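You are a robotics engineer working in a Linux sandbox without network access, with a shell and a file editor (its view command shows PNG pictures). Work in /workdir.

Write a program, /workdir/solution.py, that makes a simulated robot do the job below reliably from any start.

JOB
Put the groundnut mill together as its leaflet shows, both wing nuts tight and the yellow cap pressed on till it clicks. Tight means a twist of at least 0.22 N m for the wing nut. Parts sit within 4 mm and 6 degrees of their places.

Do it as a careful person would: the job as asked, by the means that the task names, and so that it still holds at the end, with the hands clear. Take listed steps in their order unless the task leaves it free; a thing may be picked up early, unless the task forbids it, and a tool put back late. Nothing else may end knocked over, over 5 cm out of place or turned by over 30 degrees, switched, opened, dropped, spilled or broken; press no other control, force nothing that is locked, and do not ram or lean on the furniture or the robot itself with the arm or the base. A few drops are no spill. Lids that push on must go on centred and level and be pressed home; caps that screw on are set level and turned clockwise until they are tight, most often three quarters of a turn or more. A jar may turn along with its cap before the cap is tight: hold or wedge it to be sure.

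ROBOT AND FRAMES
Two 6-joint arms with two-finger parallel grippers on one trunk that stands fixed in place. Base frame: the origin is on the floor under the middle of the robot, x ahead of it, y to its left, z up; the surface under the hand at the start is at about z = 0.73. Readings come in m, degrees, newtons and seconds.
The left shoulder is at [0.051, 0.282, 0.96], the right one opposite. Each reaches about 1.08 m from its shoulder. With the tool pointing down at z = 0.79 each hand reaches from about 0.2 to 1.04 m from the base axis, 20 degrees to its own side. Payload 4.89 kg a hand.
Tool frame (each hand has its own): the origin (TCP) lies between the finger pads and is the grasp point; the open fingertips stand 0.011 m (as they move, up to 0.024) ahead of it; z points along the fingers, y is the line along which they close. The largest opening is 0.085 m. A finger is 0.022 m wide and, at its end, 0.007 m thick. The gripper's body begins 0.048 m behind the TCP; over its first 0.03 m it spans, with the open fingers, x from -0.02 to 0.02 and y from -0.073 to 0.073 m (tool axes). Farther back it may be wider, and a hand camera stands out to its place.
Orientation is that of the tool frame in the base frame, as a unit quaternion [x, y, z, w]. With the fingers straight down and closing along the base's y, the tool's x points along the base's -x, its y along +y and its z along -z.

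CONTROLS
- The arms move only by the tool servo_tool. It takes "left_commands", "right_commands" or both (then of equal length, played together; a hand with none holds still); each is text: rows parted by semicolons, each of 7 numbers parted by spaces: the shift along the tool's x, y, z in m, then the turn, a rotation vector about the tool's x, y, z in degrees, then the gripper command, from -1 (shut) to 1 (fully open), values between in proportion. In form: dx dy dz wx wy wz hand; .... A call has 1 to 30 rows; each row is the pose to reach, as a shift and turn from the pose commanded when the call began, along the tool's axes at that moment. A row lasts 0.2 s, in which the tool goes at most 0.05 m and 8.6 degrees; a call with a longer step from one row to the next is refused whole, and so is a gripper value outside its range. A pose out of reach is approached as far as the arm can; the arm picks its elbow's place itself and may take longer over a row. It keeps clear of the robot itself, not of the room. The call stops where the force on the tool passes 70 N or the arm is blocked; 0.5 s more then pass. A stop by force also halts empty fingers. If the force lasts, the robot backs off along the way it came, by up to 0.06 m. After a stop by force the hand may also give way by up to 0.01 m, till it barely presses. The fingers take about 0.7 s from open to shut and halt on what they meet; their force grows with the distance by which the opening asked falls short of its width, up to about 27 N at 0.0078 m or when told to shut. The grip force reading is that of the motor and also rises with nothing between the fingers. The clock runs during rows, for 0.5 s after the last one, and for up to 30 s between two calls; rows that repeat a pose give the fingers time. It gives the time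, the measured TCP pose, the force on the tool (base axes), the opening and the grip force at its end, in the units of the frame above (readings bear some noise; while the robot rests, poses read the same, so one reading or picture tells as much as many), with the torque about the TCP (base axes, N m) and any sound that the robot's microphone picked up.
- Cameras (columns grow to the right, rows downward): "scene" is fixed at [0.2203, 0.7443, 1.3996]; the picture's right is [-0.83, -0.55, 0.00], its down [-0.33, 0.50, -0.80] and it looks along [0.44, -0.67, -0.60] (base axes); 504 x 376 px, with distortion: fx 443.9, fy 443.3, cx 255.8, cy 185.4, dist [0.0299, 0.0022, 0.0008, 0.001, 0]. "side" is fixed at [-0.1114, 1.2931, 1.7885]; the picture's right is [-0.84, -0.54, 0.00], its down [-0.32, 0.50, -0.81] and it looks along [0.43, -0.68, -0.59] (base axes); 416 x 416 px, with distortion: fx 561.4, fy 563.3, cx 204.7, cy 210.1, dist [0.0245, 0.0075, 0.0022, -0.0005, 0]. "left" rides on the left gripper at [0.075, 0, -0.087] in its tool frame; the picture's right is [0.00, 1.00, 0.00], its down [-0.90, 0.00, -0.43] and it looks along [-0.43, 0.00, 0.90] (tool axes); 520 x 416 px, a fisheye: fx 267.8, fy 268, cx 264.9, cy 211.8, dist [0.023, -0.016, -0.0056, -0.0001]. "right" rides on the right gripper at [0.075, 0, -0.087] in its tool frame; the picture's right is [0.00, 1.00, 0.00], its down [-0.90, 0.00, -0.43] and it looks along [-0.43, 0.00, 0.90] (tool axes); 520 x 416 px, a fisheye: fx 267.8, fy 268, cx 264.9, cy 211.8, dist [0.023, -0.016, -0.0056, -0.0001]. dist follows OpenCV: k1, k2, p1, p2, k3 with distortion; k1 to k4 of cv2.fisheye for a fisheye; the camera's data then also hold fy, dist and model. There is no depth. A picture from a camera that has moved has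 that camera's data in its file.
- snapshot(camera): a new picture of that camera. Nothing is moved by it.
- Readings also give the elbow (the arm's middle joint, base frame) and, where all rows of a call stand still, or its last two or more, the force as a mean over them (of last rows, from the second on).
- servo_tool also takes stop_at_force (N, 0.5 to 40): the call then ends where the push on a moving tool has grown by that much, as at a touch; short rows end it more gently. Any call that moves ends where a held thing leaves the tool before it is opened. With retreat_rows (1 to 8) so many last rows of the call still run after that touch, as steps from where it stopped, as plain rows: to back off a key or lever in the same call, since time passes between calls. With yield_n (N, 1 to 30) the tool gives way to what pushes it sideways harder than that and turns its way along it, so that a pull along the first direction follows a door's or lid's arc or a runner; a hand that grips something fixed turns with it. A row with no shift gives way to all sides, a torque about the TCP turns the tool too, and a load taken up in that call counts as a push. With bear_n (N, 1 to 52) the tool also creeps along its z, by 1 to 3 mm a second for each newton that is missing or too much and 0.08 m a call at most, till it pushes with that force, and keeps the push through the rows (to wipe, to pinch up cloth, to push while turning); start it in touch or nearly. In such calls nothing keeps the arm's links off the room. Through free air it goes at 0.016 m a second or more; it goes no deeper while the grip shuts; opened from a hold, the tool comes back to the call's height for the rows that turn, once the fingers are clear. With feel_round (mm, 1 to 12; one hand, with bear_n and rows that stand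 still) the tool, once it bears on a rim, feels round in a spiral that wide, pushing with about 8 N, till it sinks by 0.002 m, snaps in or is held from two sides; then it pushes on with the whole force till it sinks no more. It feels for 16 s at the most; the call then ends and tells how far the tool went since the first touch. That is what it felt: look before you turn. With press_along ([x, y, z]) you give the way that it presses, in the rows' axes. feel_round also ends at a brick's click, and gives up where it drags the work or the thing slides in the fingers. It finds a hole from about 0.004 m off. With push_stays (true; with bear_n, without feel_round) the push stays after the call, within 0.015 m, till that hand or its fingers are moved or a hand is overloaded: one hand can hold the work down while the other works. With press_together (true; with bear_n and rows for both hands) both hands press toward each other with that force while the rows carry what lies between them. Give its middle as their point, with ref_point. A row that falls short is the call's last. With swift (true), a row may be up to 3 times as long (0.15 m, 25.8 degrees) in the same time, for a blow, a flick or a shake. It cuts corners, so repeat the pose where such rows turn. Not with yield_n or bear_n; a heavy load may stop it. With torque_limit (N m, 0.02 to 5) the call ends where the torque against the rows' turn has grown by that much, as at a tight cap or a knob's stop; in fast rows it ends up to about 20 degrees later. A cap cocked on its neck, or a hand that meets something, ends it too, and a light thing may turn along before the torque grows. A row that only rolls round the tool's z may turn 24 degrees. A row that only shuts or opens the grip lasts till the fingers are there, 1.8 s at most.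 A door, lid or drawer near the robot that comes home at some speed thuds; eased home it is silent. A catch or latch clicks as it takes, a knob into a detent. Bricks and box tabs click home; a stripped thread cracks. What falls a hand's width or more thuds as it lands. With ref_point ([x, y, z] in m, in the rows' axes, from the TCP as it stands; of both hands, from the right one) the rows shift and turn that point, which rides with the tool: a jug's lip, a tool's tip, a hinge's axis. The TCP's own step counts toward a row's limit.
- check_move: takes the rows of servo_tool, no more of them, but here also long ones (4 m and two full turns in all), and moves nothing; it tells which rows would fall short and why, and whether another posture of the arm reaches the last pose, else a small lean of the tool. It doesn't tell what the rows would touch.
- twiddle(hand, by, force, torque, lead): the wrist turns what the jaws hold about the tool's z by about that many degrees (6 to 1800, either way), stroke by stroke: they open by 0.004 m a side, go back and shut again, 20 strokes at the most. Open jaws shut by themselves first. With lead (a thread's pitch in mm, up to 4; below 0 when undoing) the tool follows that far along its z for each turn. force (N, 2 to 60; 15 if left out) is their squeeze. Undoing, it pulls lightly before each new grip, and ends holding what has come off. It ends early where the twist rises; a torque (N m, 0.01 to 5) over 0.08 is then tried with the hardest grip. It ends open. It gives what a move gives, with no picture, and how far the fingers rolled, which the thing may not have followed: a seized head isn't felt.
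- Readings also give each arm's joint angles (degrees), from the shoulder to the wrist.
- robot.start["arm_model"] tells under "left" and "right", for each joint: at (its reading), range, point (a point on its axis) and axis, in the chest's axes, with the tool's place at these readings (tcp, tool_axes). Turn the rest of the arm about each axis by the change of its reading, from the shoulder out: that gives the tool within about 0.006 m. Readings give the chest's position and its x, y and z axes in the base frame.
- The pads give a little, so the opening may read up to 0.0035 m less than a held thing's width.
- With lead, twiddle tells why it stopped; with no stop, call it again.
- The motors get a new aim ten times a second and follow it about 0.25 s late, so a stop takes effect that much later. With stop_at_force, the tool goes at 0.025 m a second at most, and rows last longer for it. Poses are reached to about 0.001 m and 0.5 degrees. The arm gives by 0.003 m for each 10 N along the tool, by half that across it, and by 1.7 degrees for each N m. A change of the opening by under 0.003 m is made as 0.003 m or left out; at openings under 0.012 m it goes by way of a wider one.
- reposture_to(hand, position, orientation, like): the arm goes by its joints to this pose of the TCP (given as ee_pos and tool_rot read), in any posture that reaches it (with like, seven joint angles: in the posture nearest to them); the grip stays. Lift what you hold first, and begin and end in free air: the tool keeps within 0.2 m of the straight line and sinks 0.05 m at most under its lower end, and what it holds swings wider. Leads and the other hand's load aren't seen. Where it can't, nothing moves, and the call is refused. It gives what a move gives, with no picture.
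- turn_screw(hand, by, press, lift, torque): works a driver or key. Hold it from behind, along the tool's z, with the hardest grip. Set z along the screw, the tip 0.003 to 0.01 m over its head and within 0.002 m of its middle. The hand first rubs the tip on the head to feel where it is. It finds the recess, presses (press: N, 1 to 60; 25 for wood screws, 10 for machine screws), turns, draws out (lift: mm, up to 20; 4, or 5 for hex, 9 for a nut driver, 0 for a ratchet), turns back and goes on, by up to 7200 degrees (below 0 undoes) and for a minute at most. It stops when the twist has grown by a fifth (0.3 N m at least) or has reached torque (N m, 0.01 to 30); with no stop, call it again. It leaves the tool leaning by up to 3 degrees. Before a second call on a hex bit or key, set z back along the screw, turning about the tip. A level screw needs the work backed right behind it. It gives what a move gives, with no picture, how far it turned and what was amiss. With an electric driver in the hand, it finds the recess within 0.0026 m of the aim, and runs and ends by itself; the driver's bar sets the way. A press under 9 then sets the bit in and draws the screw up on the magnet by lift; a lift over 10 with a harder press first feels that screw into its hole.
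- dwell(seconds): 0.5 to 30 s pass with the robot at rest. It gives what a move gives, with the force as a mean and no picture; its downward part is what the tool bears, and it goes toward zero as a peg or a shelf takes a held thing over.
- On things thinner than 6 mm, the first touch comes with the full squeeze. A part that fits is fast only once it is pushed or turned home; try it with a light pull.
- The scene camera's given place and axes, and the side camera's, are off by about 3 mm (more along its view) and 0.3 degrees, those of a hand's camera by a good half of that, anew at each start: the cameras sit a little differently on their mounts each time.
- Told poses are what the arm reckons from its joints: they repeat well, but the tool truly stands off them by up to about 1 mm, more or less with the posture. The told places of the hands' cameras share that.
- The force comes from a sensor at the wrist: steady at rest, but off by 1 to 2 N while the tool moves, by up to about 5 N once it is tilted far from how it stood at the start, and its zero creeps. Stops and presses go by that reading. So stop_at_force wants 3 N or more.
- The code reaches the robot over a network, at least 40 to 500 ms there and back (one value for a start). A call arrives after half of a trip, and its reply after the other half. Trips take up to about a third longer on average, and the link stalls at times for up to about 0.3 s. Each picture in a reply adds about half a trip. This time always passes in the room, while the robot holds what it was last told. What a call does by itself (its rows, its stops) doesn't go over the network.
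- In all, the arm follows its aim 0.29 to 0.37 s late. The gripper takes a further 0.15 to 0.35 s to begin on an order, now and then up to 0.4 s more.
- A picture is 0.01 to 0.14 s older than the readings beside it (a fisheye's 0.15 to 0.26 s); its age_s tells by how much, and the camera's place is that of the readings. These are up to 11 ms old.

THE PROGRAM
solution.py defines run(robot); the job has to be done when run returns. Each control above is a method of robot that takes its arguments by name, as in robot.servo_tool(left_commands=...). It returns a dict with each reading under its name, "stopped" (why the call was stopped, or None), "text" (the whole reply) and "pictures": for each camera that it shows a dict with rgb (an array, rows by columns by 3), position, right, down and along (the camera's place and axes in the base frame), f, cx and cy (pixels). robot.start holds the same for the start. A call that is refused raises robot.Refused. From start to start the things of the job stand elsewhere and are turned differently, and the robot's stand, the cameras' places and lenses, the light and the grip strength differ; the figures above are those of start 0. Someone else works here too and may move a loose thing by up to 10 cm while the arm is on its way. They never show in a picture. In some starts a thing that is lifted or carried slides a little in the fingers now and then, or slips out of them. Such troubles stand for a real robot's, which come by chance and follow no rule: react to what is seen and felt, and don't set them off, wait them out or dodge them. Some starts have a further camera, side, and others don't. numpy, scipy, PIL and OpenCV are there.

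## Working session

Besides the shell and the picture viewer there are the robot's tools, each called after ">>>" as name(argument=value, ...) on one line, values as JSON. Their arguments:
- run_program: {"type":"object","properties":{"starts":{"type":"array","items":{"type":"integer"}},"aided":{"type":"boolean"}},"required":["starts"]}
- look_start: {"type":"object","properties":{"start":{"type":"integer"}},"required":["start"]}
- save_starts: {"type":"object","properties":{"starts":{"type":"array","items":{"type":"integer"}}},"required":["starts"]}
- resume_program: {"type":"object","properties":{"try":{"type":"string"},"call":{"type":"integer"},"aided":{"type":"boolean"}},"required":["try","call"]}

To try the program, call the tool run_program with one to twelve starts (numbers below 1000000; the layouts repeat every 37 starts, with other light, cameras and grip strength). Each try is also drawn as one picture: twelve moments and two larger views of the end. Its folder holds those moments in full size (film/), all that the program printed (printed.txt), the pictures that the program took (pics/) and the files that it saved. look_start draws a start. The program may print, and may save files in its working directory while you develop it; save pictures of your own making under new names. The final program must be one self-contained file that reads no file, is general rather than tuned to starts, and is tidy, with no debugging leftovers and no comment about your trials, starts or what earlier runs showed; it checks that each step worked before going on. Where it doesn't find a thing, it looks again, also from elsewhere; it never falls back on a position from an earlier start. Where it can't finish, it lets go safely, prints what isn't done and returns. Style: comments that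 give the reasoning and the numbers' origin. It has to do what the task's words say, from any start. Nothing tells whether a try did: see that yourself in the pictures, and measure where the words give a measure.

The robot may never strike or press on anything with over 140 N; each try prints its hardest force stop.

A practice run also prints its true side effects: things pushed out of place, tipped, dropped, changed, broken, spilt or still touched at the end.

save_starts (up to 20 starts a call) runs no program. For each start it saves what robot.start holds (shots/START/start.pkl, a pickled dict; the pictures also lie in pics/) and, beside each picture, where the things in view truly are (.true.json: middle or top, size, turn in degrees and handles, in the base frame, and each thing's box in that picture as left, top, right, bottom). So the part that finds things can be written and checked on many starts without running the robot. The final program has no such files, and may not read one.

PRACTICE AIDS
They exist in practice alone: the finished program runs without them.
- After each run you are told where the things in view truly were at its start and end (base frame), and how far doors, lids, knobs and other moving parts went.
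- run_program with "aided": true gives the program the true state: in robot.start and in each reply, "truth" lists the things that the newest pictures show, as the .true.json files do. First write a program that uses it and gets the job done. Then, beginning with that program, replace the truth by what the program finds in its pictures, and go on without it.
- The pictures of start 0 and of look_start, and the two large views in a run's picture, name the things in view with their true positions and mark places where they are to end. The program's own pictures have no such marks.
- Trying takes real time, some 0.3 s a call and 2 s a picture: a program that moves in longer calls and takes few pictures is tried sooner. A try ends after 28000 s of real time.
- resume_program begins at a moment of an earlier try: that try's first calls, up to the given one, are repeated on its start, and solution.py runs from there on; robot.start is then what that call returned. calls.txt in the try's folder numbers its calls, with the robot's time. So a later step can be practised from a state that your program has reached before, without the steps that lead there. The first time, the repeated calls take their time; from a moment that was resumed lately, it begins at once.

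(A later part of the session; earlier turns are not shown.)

```bash
cd /workdir && cat src/d_view.py src/e_find.py
```

```text
# --------------------------------------------------------------------------------------- pictures

class Part:
    """A shape at a pose."""

    def __init__(self, kind, pose):
        self.kind, self.pose = kind, pose

    @property
    def middle(self):
        return apply(self.pose, (self.kind.low + self.kind.high) / 2)

    @property
    def skin(self):
        return apply(self.pose, self.kind.skin)

    def distance(self, points):
        return self.kind.distance(apply(inverse(self.pose), points))

    def hides(self, points, eye):
        back = inverse(self.pose)
        return self.kind.hides(apply(back, points), apply(back, eye))


def camera_pose(picture):
    T = shift(*picture['position'])
    u, _, v = np.linalg.svd(np.column_stack([picture[k] for k in ('right', 'down', 'along')]))
    T[:3, :3] = u @ v
    return T


def sample(image, pixels):
    """The image's values at pixels (an array of rows by columns by 2); 0 outside it."""
    return cv2.remap(image, pixels.astype(np.float32), None, cv2.INTER_LINEAR)


COLOURS = ('red', 'blue', 'yellow', 'dark', 'steel')


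class View:
    """A picture from a hand camera."""

    def __init__(self, picture, arm):
        self.arm, self.told = arm, camera_pose(picture)
        self.focal, self.centre = np.array([picture['f'], picture['fy']]), np.array([picture['cx'], picture['cy']])
        self.bend = np.r_[picture['dist'][3::-1], 1]
        self.hand = Part(gripper(arm.opening), arm.pose)
        self.rgb = cv2.GaussianBlur(picture['rgb'].astype(np.float32), (0, 0), 0.6)

    @property
    def pose(self):
        return self.told @ self.arm.mount_error

    @property
    def eye(self):
        return self.pose[:3, 3]

    def project(self, points):
        p = apply(inverse(self.pose), points)
        r = length(p[..., :2]) + 1e-12
        angle = np.minimum(np.arctan2(r, p[..., 2]), 1.4)
        return self.centre + self.focal * p[..., :2] * (angle * np.polyval(self.bend, angle ** 2) / r)[..., None]

    def shows(self, pixels):
        """The fisheye's picture is a circle of about 1.04 rad, cut by the sensor's sides."""
        size = np.array(self.rgb.shape[1::-1])
        return (length((pixels - self.centre) / self.focal) < 1.0) & np.all((pixels > 4) & (pixels < size - 5), axis=-1)

    def unscreened(self):
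        """1 at the pixels that show the room, 0 at the fingers and outside the lens's circle."""
        rows, columns = self.rgb.shape[:2]
        pixels = np.stack(np.meshgrid(np.arange(2, columns, 4), np.arange(2, rows, 4)), -1)
        angles = (pixels - self.centre) / self.focal
        rays = np.dstack([angles * np.sinc(length(angles) / np.pi)[..., None], np.cos(length(angles))])
        screened = self.hand.hides(apply(self.pose, 0.25 * rays.reshape(-1, 3)), self.eye).reshape(rays.shape[:2])
        free = ndimage.binary_erosion(~screened, iterations=2, border_value=1) & self.shows(pixels)
        return cv2.resize(free.astype(np.float32), (columns, rows), interpolation=cv2.INTER_NEAREST)

    def colours(self):
        """How well each pixel matches each of COLOURS (0 to 1), and last whether it shows the room.

        Light and colour cast change, so colours are taken relative to the table's wood in the same picture.
        """
        table = self.project(grid((0.58, -0.1, TABLE), (0.92, 0.45, TABLE), 0.006)[:, :, 0])
        seen = sample(self.unscreened, table) > 0.5
        if seen.sum() > 300:
            self.arm.wood = np.median(sample(self.rgb, table)[seen], axis=0)
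        r, g, b = np.moveaxis(np.log((self.rgb + 8) / (self.arm.wood + 8)), -1, 0)
        light, cool = (r + g + b) / 3, b - r

        def ramp(value, zero, one):
            return np.clip((value - zero) / (one - zero), 0, 1)

        # Each ramp spans the gap between the wood, with its shadows, and the parts of that colour.
        blue = ramp(cool, 0.7, 1.0)
        match = {'red': ramp(r - g, 0.2, 0.4), 'blue': blue,
                 'yellow': ramp(g - b - np.maximum(r - g, 0) / 2, 0.12, 0.3),
                 'dark': ramp(cool - 0.6 * light, 0.25, 0.5) * ramp(light, 0.15, -0.1) * (1 - blue),
                 'steel': ramp(cool, 0.12, 0.28) * ramp(light, -0.7, -0.4) * (1 - blue)}
        return np.dstack([match[c] for c in COLOURS] + [np.ones_like(r)]).astype(np.float32) * self.unscreened[..., None]


STEP = 0.5  # px between the samples across an edge
CLEAR_EDGE = 8.0  # grey levels per px: well over wood grain and noise, well under a part's outline


class Edges:
    """A part's visible edges in some views, with how sharply each picture changes across them."""

    def __init__(self, part, views, others=(), reach=3.0):
        self.offsets = np.arange(-reach, reach + STEP / 2, STEP)
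        found = [self.read(part, view, others) for view in views]
        self.view_of = np.repeat(np.arange(len(views)), [len(f[0]) for f in found])
        self.points, self.slopes, self.profiles = map(np.vstack, zip(*found))

    def read(self, part, view, others):
        eye = apply(inverse(part.pose), view.eye)
        local, directions = part.kind.edges(eye)
        points, directions = apply(part.pose, local), directions @ part.pose[:3, :3].T
        pixels = view.project(points)
        along = view.project(points + 1e-4 * directions) - pixels
        k = np.flatnonzero(view.shows(pixels) & (length(along) * length(points - view.eye) > 1e-4 * 0.3 * view.focal[0]))
        for screen in (view.hand, part, *others):
            k = k[~screen.hides(points[k], view.eye)]
        if not len(k):
            return np.empty((0, 3)), np.empty((0, 3)), np.empty((0, len(self.offsets)))
        points, pixels, along = points[k], pixels[k], unit(along[k])
        across = along[:, ::-1] * (1, -1)
        slopes = np.stack([((view.project(points + 1e-4 * e) - pixels) * across).sum(1) / 1e-4 for e in np.eye(3)], 1)
        line = pixels[:, None] + self.offsets[:, None] * across[:, None]

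        def change(way):
            return length(sample(view.rgb, line + 0.7 * way[:, None]) - sample(view.rgb, line - 0.7 * way[:, None])) / 2.4

        # An edge that runs another way than the model's changes the picture along the model's edge, too.
        return points, slopes, np.maximum(change(across) - 0.7 * change(along), 0)

    def motion(self, frame):
        """px that each edge moves across itself per metre and radian of a step in the given frame."""
        axes = frame[:3, :3]
        return np.hstack([self.slopes @ axes, np.cross(self.points - frame[:3, 3], self.slopes) @ axes])

    def peaks(self):
        """For each edge the offset (px) of the nearest sharp change in the picture, and its weight (0 to 1)."""
        p = self.profiles
        before, at, after = p[:, :-2], p[:, 1:-1], p[:, 2:]
        weight = at ** 2 / (at ** 2 + CLEAR_EDGE ** 2) * ((at > before) & (at >= after))
        k = np.argmax(weight * np.exp(-self.offsets[1:-1] ** 2 / 4), axis=1)
        before, at, after, weight = (a[np.arange(len(k)), k] for a in (before, at, after, weight))
        return self.offsets[1:-1][k] + STEP * (after - before) / np.maximum(4 * at - 2 * before - 2 * after, 1e-6) * (weight > 0), weight

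    def support(self):
        """The share of the edges that the pictures show where the model has them."""
        offset, weight = self.peaks()
        return (weight * np.exp(-offset ** 2 / 2)).sum() / (len(weight) + 8)


def solve(motion, offset, weight):
    """Robust least squares for a step, in units of its expected size."""
    step = np.zeros(motion.shape[1])
    for tolerance in (2.0, 1.2, 0.8, 0.6):
        w = weight / (1 + ((motion @ step - offset) / tolerance) ** 2) ** 2
        step = np.linalg.solve(motion.T @ (w[:, None] * motion) + np.eye(len(step)), motion.T @ (w * offset))
    return step


def search(edges, motion):
    """The step that puts most edges on sharp changes: random steps, drawn ever closer round the best."""
    random = np.random.default_rng(0)
    every = slice(None, None, 1 + len(motion) // 500)
    motion, profiles = motion[every], edges.profiles[every]
    profiles = profiles ** 2 / (profiles ** 2 + (1.5 * CLEAR_EDGE) ** 2)
    mean, spread = np.zeros(motion.shape[1]), np.eye(motion.shape[1])
    for blur in (1.5, 1.0, 0.6, 0.4):
        smooth = ndimage.gaussian_filter1d(profiles, blur / STEP, axis=1)
        steps = np.vstack([mean, random.multivariate_normal(mean, spread, 700)])
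        k = np.clip(np.rint((steps @ motion.T - edges.offsets[0]) / STEP).astype(int), 0, len(edges.offsets) - 1)
        merit = smooth[np.arange(len(motion)), k].mean(1) - 0.002 * (steps ** 2).sum(1)
        best = steps[np.argsort(-merit)[:40]]
        mean, spread = best[:5].mean(0), np.cov(best.T) + 1e-4 * np.eye(len(mean))
    return mean


def fit(part, views, play, others=(), frame=None, wide=True):
    """Moves the part to where the views show its edges, and returns their support.

    play is the expected size of the shifts along, and the turns about, the axes of frame
    (level axes at the part's middle, if none is given).
    """
    frame = shift(*part.middle) if frame is None else frame
    play = np.r_[play[:3], np.radians(play[3:])]
    free = np.flatnonzero(play)
    for stage in ('search', 'refine', 'refine')[not wide:]:
        edges = Edges(part, views, others, 12.0 if stage == 'search' else 3.0)
        if len(edges.points) < 12:
            return 0.0
        motion = (edges.motion(frame) * play)[:, free]
        step = np.zeros(6)
        step[free] = search(edges, motion) if stage == 'search' else solve(motion, *edges.peaks())
        moved = nudge(frame, step * play)
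        part.pose, frame = moved @ inverse(frame) @ part.pose, moved
    return Edges(part, views, others).support()


def calibrate(parts, views, others=()):
    """Corrects the cameras' mounts so that views from all sides agree on where the upright parts stand."""
    arms = list(dict.fromkeys(view.arm for view in views))
    mount_play = np.r_[[0.002] * 3, np.radians([0.2] * 3)]
    part_play = np.r_[0.003, 0.003, 0, 0, 0, np.radians(2)]
    for _ in range(3):
        rows = []
        for i, part in enumerate(parts):
            edges = Edges(part, views, [p for p in (*parts, *others) if p is not part])
            motion = np.zeros((len(edges.points), len(arms) + len(parts), 6))
            motion[:, len(arms) + i] = edges.motion(part.pose) * part_play
            for k, view in enumerate(views):
                mine = edges.view_of == k
                motion[mine, arms.index(view.arm)] = -edges.motion(view.pose)[mine] * mount_play
            rows.append((motion.reshape(len(motion), -1), *edges.peaks()))
        steps = solve(*map(np.concatenate, zip(*rows))).reshape(-1, 6)
        for arm, step in zip(arms, steps):
            arm.mount_error = nudge(arm.mount_error, step * mount_play)
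        for part, step in zip(parts, steps[len(arms):]):
            part.pose = nudge(part.pose, step * part_play)


# ---------------------------------------------------------------------------------- finding parts

CELL = 0.003
AREA = grid((0.38, -0.40, TABLE), (1.13, 0.66, TABLE), CELL)[:, :, 0]  # all that the two hands can reach of the table
LEVELS = np.arange(0.004, 0.085, 0.007)
BOARD = 0.012  # the top of the plate, the bridge and the spindle's holder, on which a part may stand


def colour_volume(views):
    """For each level and cell over the table, the share of the views that show each colour there."""
    total = np.zeros((len(LEVELS), *AREA.shape[:2], len(COLOURS) + 1), np.float32)
    for view in views:
        for level, z in zip(total, LEVELS):
            level += sample(view.colours, view.project(AREA + z * UP))
    return total[..., :-1] / np.maximum(total[..., -1:], 2)


def rested(kind, turned, floor=TABLE):
    """The pose with the given turn at which a kind rests on a floor, its middle over the origin."""
    T = turned @ shift(*-(kind.low + kind.high) / 2)
    return shift(z=floor - apply(T, kind.rim_points)[:, 2].min()) @ T


@functools.cache
def templates(kind, rest):
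    """For each turn of one way to rest: the pose, and per level +weights inside the shape, -weights round it."""
    standing = abs(kind.rests[rest][2, 2]) > 0.99
    span = kind.period * (kind.period > 60) if standing else 360
    out = []
    for yaw in np.arange(0, max(span, 1), 10 if length(kind.high - kind.low) > 0.1 else 20):
        pose = rested(kind, turn(UP, yaw) @ kind.rests[rest], TABLE + BOARD * (kind is SPINDLE and standing))
        shape = Part(kind if rest else kind.coloured, pose)
        half = CELL * np.ceil(abs(apply(pose, kind.rim_points)[:, :2]).max(0) / CELL + 4.5) + 1e-6
        plan = grid(np.r_[-half, TABLE], np.r_[half, TABLE], CELL)[:, :, 0]
        inside = {k: ndimage.binary_fill_holes(shape.distance(plan + z * UP) < 0.0012) for k, z in enumerate(LEVELS)}
        inside = {k: s for k, s in inside.items() if s.any()}
        rings = {k: ndimage.binary_dilation(s, iterations=3) & ~ndimage.binary_dilation(s) for k, s in inside.items()}
        sizes = [sum(map(np.sum, masks.values())) for masks in (inside, rings)]
        out.append((pose, {k: inside[k] / sizes[0] - rings[k] / sizes[1] for k in inside}))
    return out


def candidates(kind, rest, volume, count):
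    """The places at which the kind's colour fills its shape best and lacks most round it."""
    volume = np.ascontiguousarray(volume[..., COLOURS.index(kind.colour)])
    poses, weights = zip(*templates(kind, rest))
    merits = np.array([sum(cv2.filter2D(volume[k], -1, w) for k, w in levels.items()) for levels in weights])
    merit = merits.max(0)
    peaks = np.argwhere((merit == ndimage.maximum_filter(merit, 11)) & (merit > 0.12))
    peaks = sorted(map(tuple, peaks), key=lambda cell: -merit[cell])[:count]
    return [(merit[cell], Part(kind, shift(*AREA[cell][:2]) @ poses[merits[:, cell[0], cell[1]].argmax()])) for cell in peaks]


def best_views(part, views, count):
    """The nearest views that show the part's middle."""
    seen = [v for v in views if sample(v.unscreened, v.project(part.middle[None, None]))[0, 0] > 0.5]
    return sorted(seen, key=lambda v: length(v.eye - part.middle))[:count]


def rest_frame(part):
    """Level axes at the part's middle, x along its axis if it lies."""
    return shift(*part.middle) @ turn(UP, heading(part.pose[:3, 2]))


def is_standing(part):
    return abs(part.pose[2, 2]) > 0.97


def rest_play(part, size):
    """How a resting part may be off: a standing one stays plumb, a lying one may lean on something."""
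    degrees = 1200 * size * min(2, 0.1 / length(part.kind.high - part.kind.low))
    if is_standing(part):
        return size, size, 0, 0, 0, degrees * (part.kind.period > 0)
    return size, size, size, 0, degrees, degrees


def colour_share(part, views, others=()):
    """The share of the part's body that has its colour in the views, where no other part explains that colour."""
    body = part.kind.skin
    if part.pose[2, 2] > 0.97:
        body = body[part.kind.coloured.distance(body) < 0.001]
    body = apply(part.pose, body[::1 + len(body) // 200])
    match = seen = 0
    for view in views:
        colours = sample(view.colours, view.project(body[None]))[0]
        behind = view.eye + (body - view.eye) * ((view.eye[2] - TABLE) / (view.eye[2] - body[:, 2]))[:, None]
        own = np.ones(len(body), bool)
        for other in others:
            if other.kind.colour == part.kind.colour:
                own &= ~other.hides(behind, view.eye)
        match, seen = match + colours[own, COLOURS.index(part.kind.colour)].sum(), seen + colours[:, -1].sum()
    return match / (seen + 1)


def neighbours(part, others, within=0.25):
    return [p for p in others if p is not part and length((p.middle - part.middle)[:2]) < within]


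def fit_resting(part, views, others):
    """Fits a part to far views; a standing spacer may stand on the table or on a board."""
    floors = (0, BOARD) if part.kind is SPACER and is_standing(part) else (0,)
    tries = [Part(part.kind, shift(z=z) @ part.pose) for z in floors]
    support, part.pose = max(((fit(p, views, rest_play(p, 0.003), others, rest_frame(p)), p.pose) for p in tries), key=lambda f: f[0])
    return support


def is_covered(part, surfaces):
    """Whether there is some surface over the part: then it is a piece of something taller, or a picture in the leaflet."""
    over = surfaces[length((surfaces - part.middle)[:, :2]) < 0.02]
    return (over[:, 2] > part.skin[:, 2].max() + 0.025).sum() > 5


def plausibility(part, volume, known):
    """Parts are laid out on bare wood, within about 0.35 m of the base."""
    x, y = np.rint((part.middle - AREA[0, 0])[:2] / CELL).astype(int)
    cells = np.s_[max(x - 30, 0):x + 31, max(y - 30, 0):y + 31]
    away = cKDTree(part.skin[:, :2]).query(AREA[cells][..., :2])[0]
    bare = 1 - volume[0][cells].max(-1)[(away > 0.008) & (away < 0.03)].mean()
    return 0.3 * (bare - 1) - sum(max(0, length((part.middle - p.middle)[:2]) - 0.35) for p in known if p.kind is BASE)


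def overlaps(part, others):
    return any((other.distance(part.skin) < -0.001).mean() > 0.08 for other in neighbours(part, others, 0.15))


def find_parts(kinds, views, known, surfaces, fallen=(), mirages=()):
    """The best match in the views for each of the kinds; those that nothing matches are left out.

    Only spacers, and kinds that are known to have fallen, are also sought lying. Mirages are earlier
    matches that a closer look has refuted.
    """
    volume, found = colour_volume(views), []
    for kind in dict.fromkeys(kinds):
        matches, wanted = [], kinds.count(kind)
        for rest in range(len(kind.rests) if kind is SPACER or kind in fallen else 1):
            for merit, part in candidates(kind, rest, volume, 6 + 2 * wanted):
                near, others = best_views(part, views, 4), neighbours(part, known + found, 0.15)
                if len(near) < 2 or kind not in (BASE, PLATE, BRIDGE) and is_covered(part, surfaces):
                    continue
                if colour_share(part, near, others) > 0.1:
                    score = fit_resting(part, near, others) + 0.4 * merit - 0.05 * (rest > 0)
                    if not any(m.kind is kind and length(m.middle - part.middle) < 0.006 for m in mirages):
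                        matches.append((score + plausibility(part, volume, known + found), part, near))
        for _ in range(wanted):
            scores = [score * min(1, 0.1 + 1.5 * colour_share(part, near, known + found)) * (not overlaps(part, known + found))
                      for score, part, near in matches]
            if scores and max(scores) > 0.2:
                found.append(matches.pop(np.argmax(scores))[1])
                found[-1].score = max(scores), sorted(scores)[-2] if len(scores) > 1 else 0  #dbg
    return found
```

```bash
cd /workdir && cat src/f_stereo.py src/g_arm.py src/h_plan.py
```

```text
def stereo_points(near, far):
    """Points on the surfaces that two views show, the second taken a little further along x.

    Both are mapped onto the table's plane, where a thing's height turns into a shift along x.
    """
    pixel = 0.0015
    plane = grid(near.eye * (1, 1, 0) + (-0.3, -0.5, TABLE), near.eye * (1, 1, 0) + (0.65, 0.5, TABLE), pixel)[:, :, 0].swapaxes(0, 1)
    images, masks = zip(*[(sample(v.rgb, p).astype(np.uint8), sample(v.unscreened, p) > 0.99)
                          for v in (near, far) for p in [v.project(plane)]])
    matcher = cv2.StereoSGBM_create(-24, 96, 5, P1=400, P2=2400, disp12MaxDiff=1, uniquenessRatio=15,
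                                    speckleWindowSize=60, speckleRange=1)
    pad = ((0, 0), (72, 24), (0, 0))
    disparity = matcher.compute(*[np.pad(image, pad) for image in images])[:, 72:-24] / 16
    # Only where the picture changes along x is the shift measured rather than guessed.
    contrast = length(cv2.Sobel(images[0], cv2.CV_32F, 1, 0)) / 14
    rows, columns = np.nonzero(masks[0] & (disparity > 0.5) & (contrast > 3))
    seen = masks[1][rows, np.maximum(columns - disparity[rows, columns].astype(int), 0)]
    rows, columns = rows[seen], columns[seen]
    base = length(far.eye - near.eye)
    return near.eye + (plane[rows, columns] - near.eye) * (base / (base + pixel * disparity[rows, columns]))[:, None]


def map_surfaces(views):
    """Points, one per 6 mm cell, of all that rises from the table and that two pairs of views agree on."""
    clouds = [stereo_points(near, far) for near, far in zip(views[::2], views[1::2])]
    clouds = [c[c[:, 2] > TABLE + 0.015] for c in clouds]
    clouds = [c[np.unique(c // 0.003, axis=0, return_index=True)[1]] for c in clouds]
    points = np.vstack(clouds)
    votes = sum(cKDTree(c).query(points, k=[3], distance_upper_bound=0.006)[0][:, 0] < 1 for c in clouds)
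    points = points[votes >= 2]
    return points[np.unique(points // 0.006, axis=0, return_index=True)[1]]


# --------------------------------------------------------------------------------------- obstacles

TIGHT, SNUG, ROOMY = 0.003, 0.006, 0.015  # sideways margins


class Relief:
    """The height of what stands on the table, cell by cell.

    Each thing counts as a column down to the table, so a hand that is clear at some pose can also come
    and go straight from above.
    """
    CORNER, CELL, SIZE = np.array([0.0, -0.8]), 0.0015, np.array([900, 1200])

    def __init__(self, *clouds):
        points = np.vstack([np.empty((0, 3)), *clouds])
        self.tops = {0: np.full(self.SIZE, TABLE, np.float32)}
        np.maximum.at(self.tops[0], self.cells(points), points[:, 2])

    def cells(self, points):
        return tuple(np.clip(((points[:, :2] - self.CORNER) / self.CELL).astype(int), 0, self.SIZE - 1).T)

    def height_map(self, margin):
        if margin not in self.tops:
            size = 2 * round(margin / self.CELL) + 1
            self.tops[margin] = cv2.dilate(self.tops[0], cv2.getStructuringElement(cv2.MORPH_ELLIPSE, (size, size)))
        return self.tops[margin]

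    def height(self, points, margin):
        return self.height_map(margin)[self.cells(points)]

    def lift(self, points, margin):
        """How far the points have to rise to be clear; less than 0 if they are."""
        return (self.height(points, margin) - points[:, 2]).max()


# -------------------------------------------------------------------------------------------- arms
# The links' sizes are those of robot.start['arm_model'].

UPPER_ARM, FOREARM = 0.425, 0.392
SPAN = 0.809  # shoulder to the forearm's end, with the elbow still bent by 16 degrees
WRIST = 0.242  # from the TCP back to the wrist
WRIST_AHEAD, WRIST_ASIDE = 0.100, 0.134  # from the forearm's end to the wrist
MOST_ROLL = 168  # the last joint ends at 175
LIMB = np.array([p for p in grid((-0.06, -0.06, -0.06), (0.06, 0.06, 0), 0.0149).reshape(-1, 3) if abs(length(p) - 0.047) < 0.005])
BRISK, STEADY, SLOW, CREEP = 0.04, 0.025, 0.005, 0.003  # per row of 0.2 s


def raised(pose, z):
    return shift(z=z) @ pose


def carried(opening, load):
    """The points of a hand and of what it holds, in the tool frame."""
    return np.vstack([hand_points(opening), *([load.skin] if load else [])])


class Arm:
    def __init__(self, robot, name):
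        self.robot, self.name, self.side = robot, name, 1 if name == 'left' else -1
        self.shoulder = np.add(robot.start['chest position'], robot.start['arm_model'][name]['point'][0])
        self.mount_error = np.eye(4)
        self.wood = np.array([165.0, 125.0, 108.0])
        self.asked = OPEN
        self.load = None  # the part in the fingers, its pose in the tool frame
        self.read(robot.start)

    def read(self, reply):
        self.pose = shift(*reply[f'{self.name}_ee_pos'])
        self.pose[:3, :3] = Rotation.from_quat(reply[f'{self.name}_tool_rot']).as_matrix()
        self.opening = np.clip(reply[f'{self.name}_grip_width'], 0, OPEN)
        self.twist = np.dot(reply[f'{self.name}_moment'], self.pose[:3, 2])
        self.heard = 'heard' in reply['text']

    def look(self):
        return note_view(self, self.robot.snapshot(camera=self.name))  #dbg
        return View(self.robot.snapshot(camera=self.name)['pictures'][self.name], self)

    # What the arm can reach, and where its links are then

    def posture(self, pose):
        """The level direction of the arm's plane, the forearm's end, and the last joint's angle (anticlockwise)."""
        z = pose[:3, 2]
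        out = pose[:3, 3] - WRIST * z - self.shoulder
        facing = np.arctan2(out[1], out[0]) + self.side * np.arcsin(min(1, WRIST_ASIDE / length(out[:2])))
        ahead, left = np.array([np.cos(facing), np.sin(facing), 0]), np.array([-np.sin(facing), np.cos(facing), 0])
        link = unit(np.cross(z, left))
        end = self.shoulder + out - WRIST_AHEAD * link + self.side * WRIST_ASIDE * left
        return ahead, end, -np.degrees(np.arctan2(link @ pose[:3, 1], -link @ pose[:3, 0]))

    def spare(self, pose):
        """How much farther the arm could stretch at the pose; less than 0 if it cannot take the pose."""
        ahead, end, roll = self.posture(pose)
        if abs(roll) > MOST_ROLL or pose[2, 2] > -0.45 or (end - self.shoulder) @ ahead < 0.12:
            return -1.0
        return SPAN - length(end - self.shoulder)

    def limbs(self, pose):
        """Points on the underside of the forearm and the wrist."""
        ahead, end, _ = self.posture(pose)
        out = end - self.shoulder
        span = min(length(out), SPAN)
        rise = np.arctan2(out[2], out @ ahead) + np.arccos((UPPER_ARM ** 2 + span ** 2 - FOREARM ** 2) / (2 * UPPER_ARM * span))
        elbow = self.shoulder + UPPER_ARM * (np.cos(rise) * ahead + np.sin(rise) * UP)
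        chain = [elbow, end, end - self.side * WRIST_ASIDE * np.cross(UP, ahead), *apply(pose, np.outer((-WRIST, -0.18), UP))]
        middles = np.vstack([np.linspace(a, b, 2 + int(length(b - a) / 0.03)) for a, b in zip(chain, chain[1:])])
        return (middles[:, None] + LIMB).reshape(-1, 3)

    def aimed(self, position, roll=0.0, pitch=0.0):
        """A pose near the position that the arm can take: fingers down, rolled from the arm's plane, pitched outward."""
        position = np.array(position, float)
        while True:
            facing = heading(self.posture(shift(*position) @ DOWN)[0])
            pose = shift(*position) @ turn(UP, facing) @ turn(Y, -pitch) @ turn(UP, roll) @ DOWN
            if length(self.posture(pose)[1] - self.shoulder) < SPAN - 0.002:
                return pose
            position += 0.005 * unit((self.shoulder - position) * (1, 1, 0))

    # Paths

    def split(self, pose):
        """Position, tilt (a level rotation vector) and yaw, the yaw counted as the last joint has to turn."""
        tilt = unit(np.cross(pose[:3, 2], UP)) * (180 - lean(pose))
        ahead, _, roll = self.posture(pose)
        about = heading(ahead) + roll
        return np.r_[pose[:3, 3], tilt, about + wrap(heading(-(turn(tilt, -1) @ pose)[:3, 0]) - about)]

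    def line(self, start, goal, pace):
        """Poses after start up to goal; a row may turn by 8.6 degrees."""
        a, b = self.split(start), self.split(goal)
        rows = max(length((b - a)[:3]) / pace, length((b - a)[3:6] + (b - a)[6] * UP) / 7.8)
        return [shift(*p[:3]) @ turn(p[3:6], 1) @ turn(UP, p[6]) @ DOWN for p in np.linspace(a, b, 2 + int(rows))[1:]]

    def route(self, start, goal, relief, opening, load):
        """Poses from above start to above goal that clear the relief, or None.

        An empty hand stays high. A load stays low, and goes round tall things rather than over them.
        """
        body = carried(opening, load)
        level = (min if load else max)(start[2, 3], goal[2, 3])
        straight = self.line(start, goal, STEADY)
        middle = straight[len(straight) // 2]
        across = unit(np.cross((goal - start)[:3, 3], UP))
        inward = unit((self.shoulder - middle[:3, 3]) * (1, 1, 0))
        routes = []
        for detour in (0 * UP, 0.1 * across, -0.1 * across, 0.08 * inward, 0.16 * inward):
            via = shift(*detour) @ middle
            poses = [start, *self.line(start, via, STEADY), *self.line(via, goal, STEADY)] if detour.any() else [start, *straight]
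            need = np.array([p[2, 3] + 0.012 + max(relief.lift(apply(p, body), ROOMY), relief.lift(self.limbs(p), ROOMY))
                             for p in poses])
            # The arm rounds corners, so it rises a row early; and it does not dip between two obstacles.
            need = ndimage.maximum_filter1d(need, 3)
            need = np.minimum(np.maximum.accumulate(need), np.maximum.accumulate(need[::-1])[::-1])
            poses = [next((high for z in np.linspace(max(level, least), least, 8) for high in [raised(p, z - p[2, 3])]
                           if self.spare(high) > -0.004), None) for p, least in zip(poses, need)]
            if all(p is not None for p in poses):
                routes.append((np.mean([p[2, 3] for p in poses]) + 0.3 * length(detour), poses))
                if not load or need.max() <= max(need[0], level) + 0.03:
                    break
        return min(routes, key=lambda r: r[0])[1] if routes else None

    # Moves

    def send(self, steps, **options):
        """Plays steps that are given in the tool frame. Returns whether one of the options ended the call."""
        command = 2 * self.asked / OPEN - 1
        rows = [(*T[:3, 3], *Rotation.from_matrix(T[:3, :3]).as_rotvec(degrees=True), command) for T in steps]
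        text = '; '.join(' '.join(f'{value:.5f}' for value in row) for row in rows)
        reply = self.robot.servo_tool(**{f'{self.name}_commands': text}, **options)
        self.read(reply)
        note_call(self, steps, options, reply)  #dbg
        why = reply['stopped'] or ''
        if self.load and ('left the tool' in why or self.opening < 0.0015):
            kind, self.load = self.load.kind, None
            raise Slipped(kind)
        if 'blocked' in why or 'its limit' in why:
            raise Retry(f'the {self.name} arm met something')
        return bool(why)

    def follow(self, poses, pace, **options):
        """Goes through the poses, and returns whether it stopped at a touch.

        Steps are taken from the measured pose, so each call also makes up for what the last one missed.
        """
        rows = [p for a, b in zip([self.pose, *poses], poses) for p in self.line(a, b, pace)]
        rows += rows[-1:] * 2  # the arm is 0.3 s behind its aim, and a picture another 0.2 s
        while rows:
            turned = np.cumsum([np.degrees(Rotation.from_matrix(a[:3, :3].T @ b[:3, :3]).magnitude())
                                for a, b in zip([self.pose, *rows], rows[:30])])
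            count = (turned < 175).sum()
            if self.send([inverse(self.pose) @ p for p in rows[:count]], **options):
                return True
            rows = rows[count:]
        if length((self.pose - poses[-1])[:3, 3]) > 0.005:
            raise Retry(f'the {self.name} arm fell short')
        return False

    def travel(self, goal, relief):
        """Up, across and down to the goal; by touch where it comes down close beside something."""
        opening = round(self.opening, 3) if self.load else self.asked
        poses = self.route(self.pose, goal, relief, opening, self.load)
        if poses is None:
            raise Retry(f'the {self.name} arm has no free way')
        if poses[0][2, 3] > self.pose[2, 3] + 0.003:
            self.follow([raised(self.pose, min(0.02, poses[0][2, 3] - self.pose[2, 3])), poses[0]], STEADY)
        self.follow(poses, STEADY if self.load else BRISK)
        close = np.clip(relief.lift(apply(goal, carried(opening, self.load)), SNUG) + 0.006, 0, max(0, self.pose[2, 3] - goal[2, 3]))
        if abs(self.pose[2, 3] - goal[2, 3] - close) > 0.002:
            self.follow([raised(goal, close)], STEADY)
        if close > 0.002 and self.follow([goal], SLOW, stop_at_force=8):
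            raise Retry(f'the {self.name} hand came down on something')

    def settle(self, goal):
        """The joints stick by about 0.5 mm: so come from the same side each time, until the goal is met."""
        for _ in range(3):
            miss = inverse(self.pose) @ goal
            if length((self.pose - goal)[:2, 3]) < 0.00025 and Rotation.from_matrix(miss[:3, :3]).magnitude() < 0.003:
                break
            back = shift(0, 0.0015, 0.003) @ goal
            self.follow([back, back, goal], STEADY)

    def touch(self, depth, pace=CREEP, force=4):
        """Straight down by depth; returns whether it met something on the way."""
        return self.follow([raised(self.pose, -depth)], pace, stop_at_force=force)

    def press(self, force, rows, **options):
        return self.send([np.eye(4)] * rows, bear_n=force, press_along=list(-self.pose[2, :3]), **options)

    def roll(self, degrees, pace=22, sink=0.0, **options):
        """Turns about the tool's z (clockwise, seen from above) and sinks meanwhile."""
        shares = np.linspace(0, 1, 1 + int(np.ceil(abs(degrees) / pace)))[1:]
        return self.send([shift(z=sink * s) @ turn(UP, degrees * s) for s in (*shares, 1, 1)], **options)

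    def set_fingers(self, opening):
        if opening != self.asked:
            self.asked = opening
            self.send([np.eye(4)] * 4)


# ---------------------------------------------------------------------------------- grips and seats

EVERY_WAY = range(0, 360, 15)
PITCHES = (0, 15, -15, 30, -30, 45, -45)

# How a standing part is taken. height: of the pads' lowest corner over the part's foot. yaws: at 0 the fingers
# close along the part's y. gap: room beside each open finger. aside: the grip's distance from the part's axis.
Hold = collections.namedtuple('Hold', 'height width yaws gap aside pitches', defaults=(EVERY_WAY, 0.006, 0.0, PITCHES))
HOLDS = {
    BASE: Hold(0.018, 0.0395),
    PAN: Hold(0.015, 0.047, gap=0.0055),  # too wide for the hand: by its inner tube
    BUSH: Hold(0.027, 0.031),
    SPINDLE: Hold(0.153, 0.013, range(30, 360, 60), gap=0.007),  # on two flats
    BURR: Hold(0.0025, 0.0575),
    WORM: Hold(0.024, 0.024),
    SPACER: Hold(0.046, 0.018),
    PLATE: Hold(0.002, 0.071, (0, 15, -15, 30, -30, 180, 165, -165, 150, -150)),
    HOPPER: Hold(0.047, 0.004, gap=0.007, aside=0.043, pitches=(30, -30, 38, -38, 45, -45)),  # too wide: by its rim
    BRIDGE: Hold(0.002, 0.032, (0, 180)),
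    NUT: Hold(0.0035, 0.0164, (0, 180), gap=0.007),  # its wings stand out at both sides of the pads
    CRANK: Hold(0.009, 0.0256, (90, -90)),  # closing across its arm, the pads would let it swing down
    CAP: Hold(0.003, 0.0223),
}
BY_WING_TIPS = Hold(0.008, 0.039, (90, -90))

# Where a part that has toppled is taken: points on it, the width there, and whether the fingers have to close along its x.
TOPPLED = {
    BUSH: ([(0, 0, 0.030)], 0.031, False),
    SPINDLE: ([(0, 0, 0.10), (0, 0, 0.12)], 0.014, False),
    WORM: ([(0, 0, 0.022)], 0.024, False),
    SPACER: ([(0, 0, 0.034), (0, 0, 0.048)], 0.018, False),
    HOPPER: ([(0, 0, 0.004)], 0.033, False),
    NUT: ([(0, 0, 0.012)], 0.039, True),
    CRANK: ([(0.0855, 0, 0.035)], 0.021, True),
    CAP: ([(0, 0, 0.009)], 0.0223, False),
}

# The leaflet's order. x: along the base. z: of the part's foot over the table.
# entries: the heights of its foot at which it has to find a post, a hole or a hexagon on the way down.
Seat = collections.namedtuple('Seat', 'kind x z entries')
POST_TOP, SPINDLE_TOP, SMALL_HEX, BIG_HEX = 0.187, 0.2225, 0.212, 0.194
THREAD = 0.0075  # how far over the bridge a wing nut comes to rest on its thread
SEATS = [Seat(BUSH, 0, 0.019, (0.044,)),
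         Seat(PAN, 0, 0.014, (0.055, 0.044)),
         Seat(SPINDLE, 0, 0.021, (0.055,)),
         Seat(BURR, 0, 0.061, (SPINDLE_TOP, BIG_HEX)),
         Seat(WORM, 0, 0.076, (SPINDLE_TOP, BIG_HEX)),
         *[Seat(SPACER, x, 0.014, (POST_TOP,)) for x in POSTS],
         Seat(PLATE, 0, 0.078, (SPINDLE_TOP, POST_TOP)),
         Seat(HOPPER, 0, 0.081, (SPINDLE_TOP, 0.116, 0.090)),
         *[Seat(SPACER, x, 0.090, (POST_TOP,)) for x in POSTS],
         Seat(BRIDGE, 0, 0.155, (SPINDLE_TOP, BIG_HEX, POST_TOP)),
         *[Seat(NUT, x, 0.167 + THREAD, (POST_TOP,)) for x in POSTS],
         Seat(CRANK, 0, 0.194, (SPINDLE_TOP, SMALL_HEX)),
         Seat(CAP, 0, 0.216, (SPINDLE_TOP,))]

# pose: of the TCP. held: the part, with its pose in the tool frame. hover: how far over the pose the hand takes its last look.
Grip = collections.namedtuple('Grip', 'cost arm pose held width opening hover')
# goal: the pose of the part, which the fingers let go of when it is still rise above that.
Plan = collections.namedtuple('Plan', 'cost grip goal rise')


def grip_pose(point, yaw, pitch, width, aside=0.0):
    """The TCP with the pads' lowest corner at the point's height, and most of the pads over the point."""
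    sine, cosine = np.sin(np.radians(abs(pitch))), np.cos(np.radians(pitch))
    front = shift(np.sign(pitch) * PAD * (cosine - 1 + abs(pitch) / 45), aside, PAD * sine)
    return shift(*point) @ turn(UP, yaw) @ front @ turn(Y, -pitch) @ DOWN @ shift(z=-fingertip(width))


def is_upright(part):
    return part.pose[2, 2] > 0.97


def grip_poses(part, rough):
    """Yields the TCP's pose, the part's pose, the width and the gap of each way to take a part.

    Rough grips are good for moving it, but not for putting it in its seat.
    """
    kind = part.kind
    if is_upright(part) or kind is HOPPER and not is_standing(part):
        for hold in [HOLDS[kind], *[BY_WING_TIPS] * (rough and kind is NUT)]:
            for yaw, pitch, aside in itertools.product(hold.yaws, hold.pitches, {hold.aside, -hold.aside}):
                yield part.pose @ grip_pose((0, 0, hold.height), yaw, pitch, hold.width, aside), part.pose, hold.width, hold.gap
    elif kind in TOPPLED and (rough or kind not in (NUT, CRANK)):
        points, width, along_x = TOPPLED[kind]
        either_end_up = [part.pose @ shift(z=kind.height) @ DOWN] * (kind is SPACER)
        for pose in (part.pose, *either_end_up):
            first = heading(pose[:3, 0]) + 90 if along_x else heading(pose[:3, 2])
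            yaws = EVERY_WAY if is_standing(part) and not along_x else (first, first + 180)
            for (x, y, z), yaw, pitch in itertools.product(apply(pose, points), yaws, (*PITCHES, 38, -38, 55, -55)):
                yield grip_pose((x, y, max(z - 0.010, TABLE + 0.002)), yaw, pitch, width), pose, width, 0.007


def strain(arm, pose, relief):
    """A cost for the arm's posture: tilted or nearly stretched, it is less exact. None if it is out of reach or in the way."""
    spare = arm.spare(pose)
    if spare < 0 or relief.lift(arm.limbs(pose), SNUG) > 0:
        return None
    return (180 - lean(pose)) / 15 + max(0, 1 - spare / 0.03) + max(0, abs(arm.posture(pose)[2]) - 120) / 100


def crowding(points, relief):
    """A cost for how near things are to the points; None if they touch."""
    return next((cost for margin, cost in ((ROOMY, 0.0), (SNUG, 0.8), (TIGHT, 2.5)) if relief.lift(points, margin) < -0.0005), None)


def find_grips(arms, part, relief, rough=False):
    """All grips on the part that an arm can come down to among the things in the relief."""
    own, grips = Relief(part.skin), []
    for pose, part_pose, width, gap in grip_poses(part, rough):
        opening = min(round(width + 2 * gap, 3), OPEN)
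        points = apply(pose, hand_points(opening))
        crowded = crowding(points, relief)
        if crowded is None or own.lift(points, TIGHT / 2) > 0:
            continue
        hover = np.clip(own.lift(points, ROOMY) + 0.02, 0.035, 0.07)
        highest = raised(pose, max(hover, relief.lift(points, ROOMY) + 0.012))
        for arm in arms:
            cost = strain(arm, pose, relief)
            if cost is not None and arm.spare(highest) >= 0:
                grips.append(Grip(cost + crowded, arm, pose, Part(part.kind, inverse(pose) @ part_pose), width, opening, hover))
    return grips


def burdens(part, other):
    """Whether a part stands or leans on another one."""
    points = part.skin
    under = other.distance(points[:, None] * (1, 1, 0) + np.outer(TABLE + np.arange(0.003, 0.04, 0.006), UP)) < 0.001
    return other is not part and bool((under & (points[:, 2:] > TABLE + np.arange(0.003, 0.04, 0.006))).any()) and \
        part.middle[2] > other.middle[2]


def first_with_a_way(plans, relief, above):
    """The cheapest plan for which there is a way from the grip to above the goal."""
    for plan in sorted(plans, key=lambda p: p.cost)[:25]:
        grip = plan.grip
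        if grip.arm.route(grip.pose, raised(plan.goal, above) @ inverse(grip.held.pose), relief, round(grip.width, 3), grip.held):
            return plan
    return None


def plan_seating(grips, seat, goals, relief):
    """The best of the grips, and of the goals (the seat at each of its turns), for putting a part in its seat.

    Where the hand would meet the spindle or a post it lets go early, once the part is 20 mm past its last entry,
    and the part slides the rest of the way.
    """
    most_rise, above = max(0.0, seat.entries[-1] - 0.02 - seat.z), seat.entries[0] + 0.008 - seat.z
    judged, plans = {}, []

    def judge(grip, pose):
        points = apply(pose, hand_points(grip.opening))
        rise, roomy = (max(0.0, relief.lift(points, margin) + 0.0008) for margin in (TIGHT, SNUG))
        if rise > most_rise + 0.0015 or seat.kind is NUT and lean(pose) < 179 or grip.arm.spare(raised(pose, above)) < 0:
            return None, 0
        rise += 0.003 * (rise > 0.0015)
        cost = strain(grip.arm, raised(pose, rise), relief)
        return cost if cost is None else cost + (roomy > rise + 0.002) + 10 * rise + 300 * max(0, rise - 0.065), rise

    for grip, goal in itertools.product(grips, goals):
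        pose = goal @ inverse(grip.held.pose)
        key = grip.arm.name, grip.opening, *np.round(pose[:3].ravel(), 3)
        if key not in judged:
            judged[key] = judge(grip, pose)
        cost, rise = judged[key]
        if cost is not None:
            rolled = abs(grip.arm.posture(pose)[2] - grip.arm.posture(grip.pose)[2])
            plans.append(Plan(grip.cost + cost + rolled / 400, grip, goal, rise))
    return first_with_a_way(plans, relief, above)


def plan_staging(grips, part, relief, area):
    """The best plan for standing a part on a free spot in the area, well within reach.

    A toppled part is turned upright about the line between the pads, or as far as the wrist allows.
    """
    spots = grid((0.45, -0.3, TABLE), (0.9, 0.55, TABLE), 0.015).reshape(-1, 3)
    spots = spots[area.find_simplex(spots[:, :2]) >= 0]
    room = relief.CELL * ndimage.distance_transform_edt(relief.height_map(TIGHT) < TABLE + 0.001)[relief.cells(spots)]
    wanted = length(part.kind.high[:2] - part.kind.low[:2]) / 2 + 0.04
    plans = []
    for grip in sorted(grips, key=lambda g: g.cost)[:60]:
        arm, pose = grip.arm, grip.pose @ grip.held.pose
        far = np.maximum(length((spots - arm.shoulder)[:, :2]) - 0.78, 0)
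        costs = 60 * np.maximum(wanted - room, 0) + 40 * far + 2 * length(spots - part.middle)
        axis = unit(np.cross(pose[:3, 2], UP)) if not is_standing(part) else grip.pose[:3, 1]
        for righted in {lean(pose), min(lean(pose), 105), min(lean(pose), 90)}:
            for k, sign, yaw in itertools.product(np.argsort(costs)[:40:10], {1, -1 if lean(pose) > 165 else 1}, range(0, 360, 45)):
                goal = shift(*spots[k][:2]) @ rested(part.kind, turn(UP, yaw) @ turn(axis, sign * righted) @ shift(*-pose[:3, 3]) @ pose)
                tool = goal @ inverse(grip.held.pose)
                cost = strain(arm, tool, relief)
                crowded = None if cost is None else crowding(apply(raised(tool, 0.001), carried(grip.opening, grip.held)), relief)
                if crowded is not None:
                    plans.append(Plan(grip.cost + costs[k] + cost + crowded + lean(goal) / 8 + abs(wrap(yaw)) / 400, grip, goal, 0.0))
        if len(plans) > 150:
            break
    return first_with_a_way(plans, relief, 0.02)


def is_in_reach(arms, base_pose):
    """Whether an upright hand can pass over the spindle and over each post with a part."""
    points = apply(base_pose, [(0, 0, 0.26), *[(x, 0, 0.228) for x in POSTS]])
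    return all(any(arm.spare(shift(*p) @ DOWN) > 0.003 for arm in arms) for p in points)


def plan_slide(arms, grips, base, relief, loose):
    """The best way to slide the base within reach, and the loose parts that are in its way.

    It is too heavy to lift. It is drawn by its boss, which is its middle, roughly along the line between the pads.
    """
    moves = {}
    for direction in range(0, 360, 10):
        way = turn(UP, direction)[:3, 0]
        far = next((d for d in np.arange(0.01, 0.09, 0.005) if is_in_reach(arms, shift(*d * way) @ base.pose)), None)
        if far is not None:
            swept = np.vstack([base.skin + d * way for d in np.linspace(0, far + 0.005, 4)])
            if relief.lift(swept[swept[:, 2] < TABLE + 0.002], TIGHT) < 0.003:
                path = Relief(swept)
                moves[direction] = (far + 0.005) * way, swept, [p for p in loose if path.lift(p.skin, SNUG) > 0.005]
    best = None
    around = Relief(*[p.skin for p in loose])
    for grip, (move, swept, in_the_way) in itertools.product(grips, moves.values()):
        askew = np.degrees(np.arccos(min(1, abs(unit(move) @ grip.pose[:3, 1]))))
        cost = grip.cost + 100 * length(move) + 3 * len(in_the_way) + askew / 20
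        if askew < 35 and (best is None or cost < best[0].cost):
            points = apply(shift(*move) @ grip.pose, hand_points(grip.opening))
            if crowding(points, relief) is not None and (in_the_way or crowding(points, around) is not None):
                best = Plan(cost, grip, shift(*move) @ base.pose, 0.0), swept, in_the_way
    return best
```

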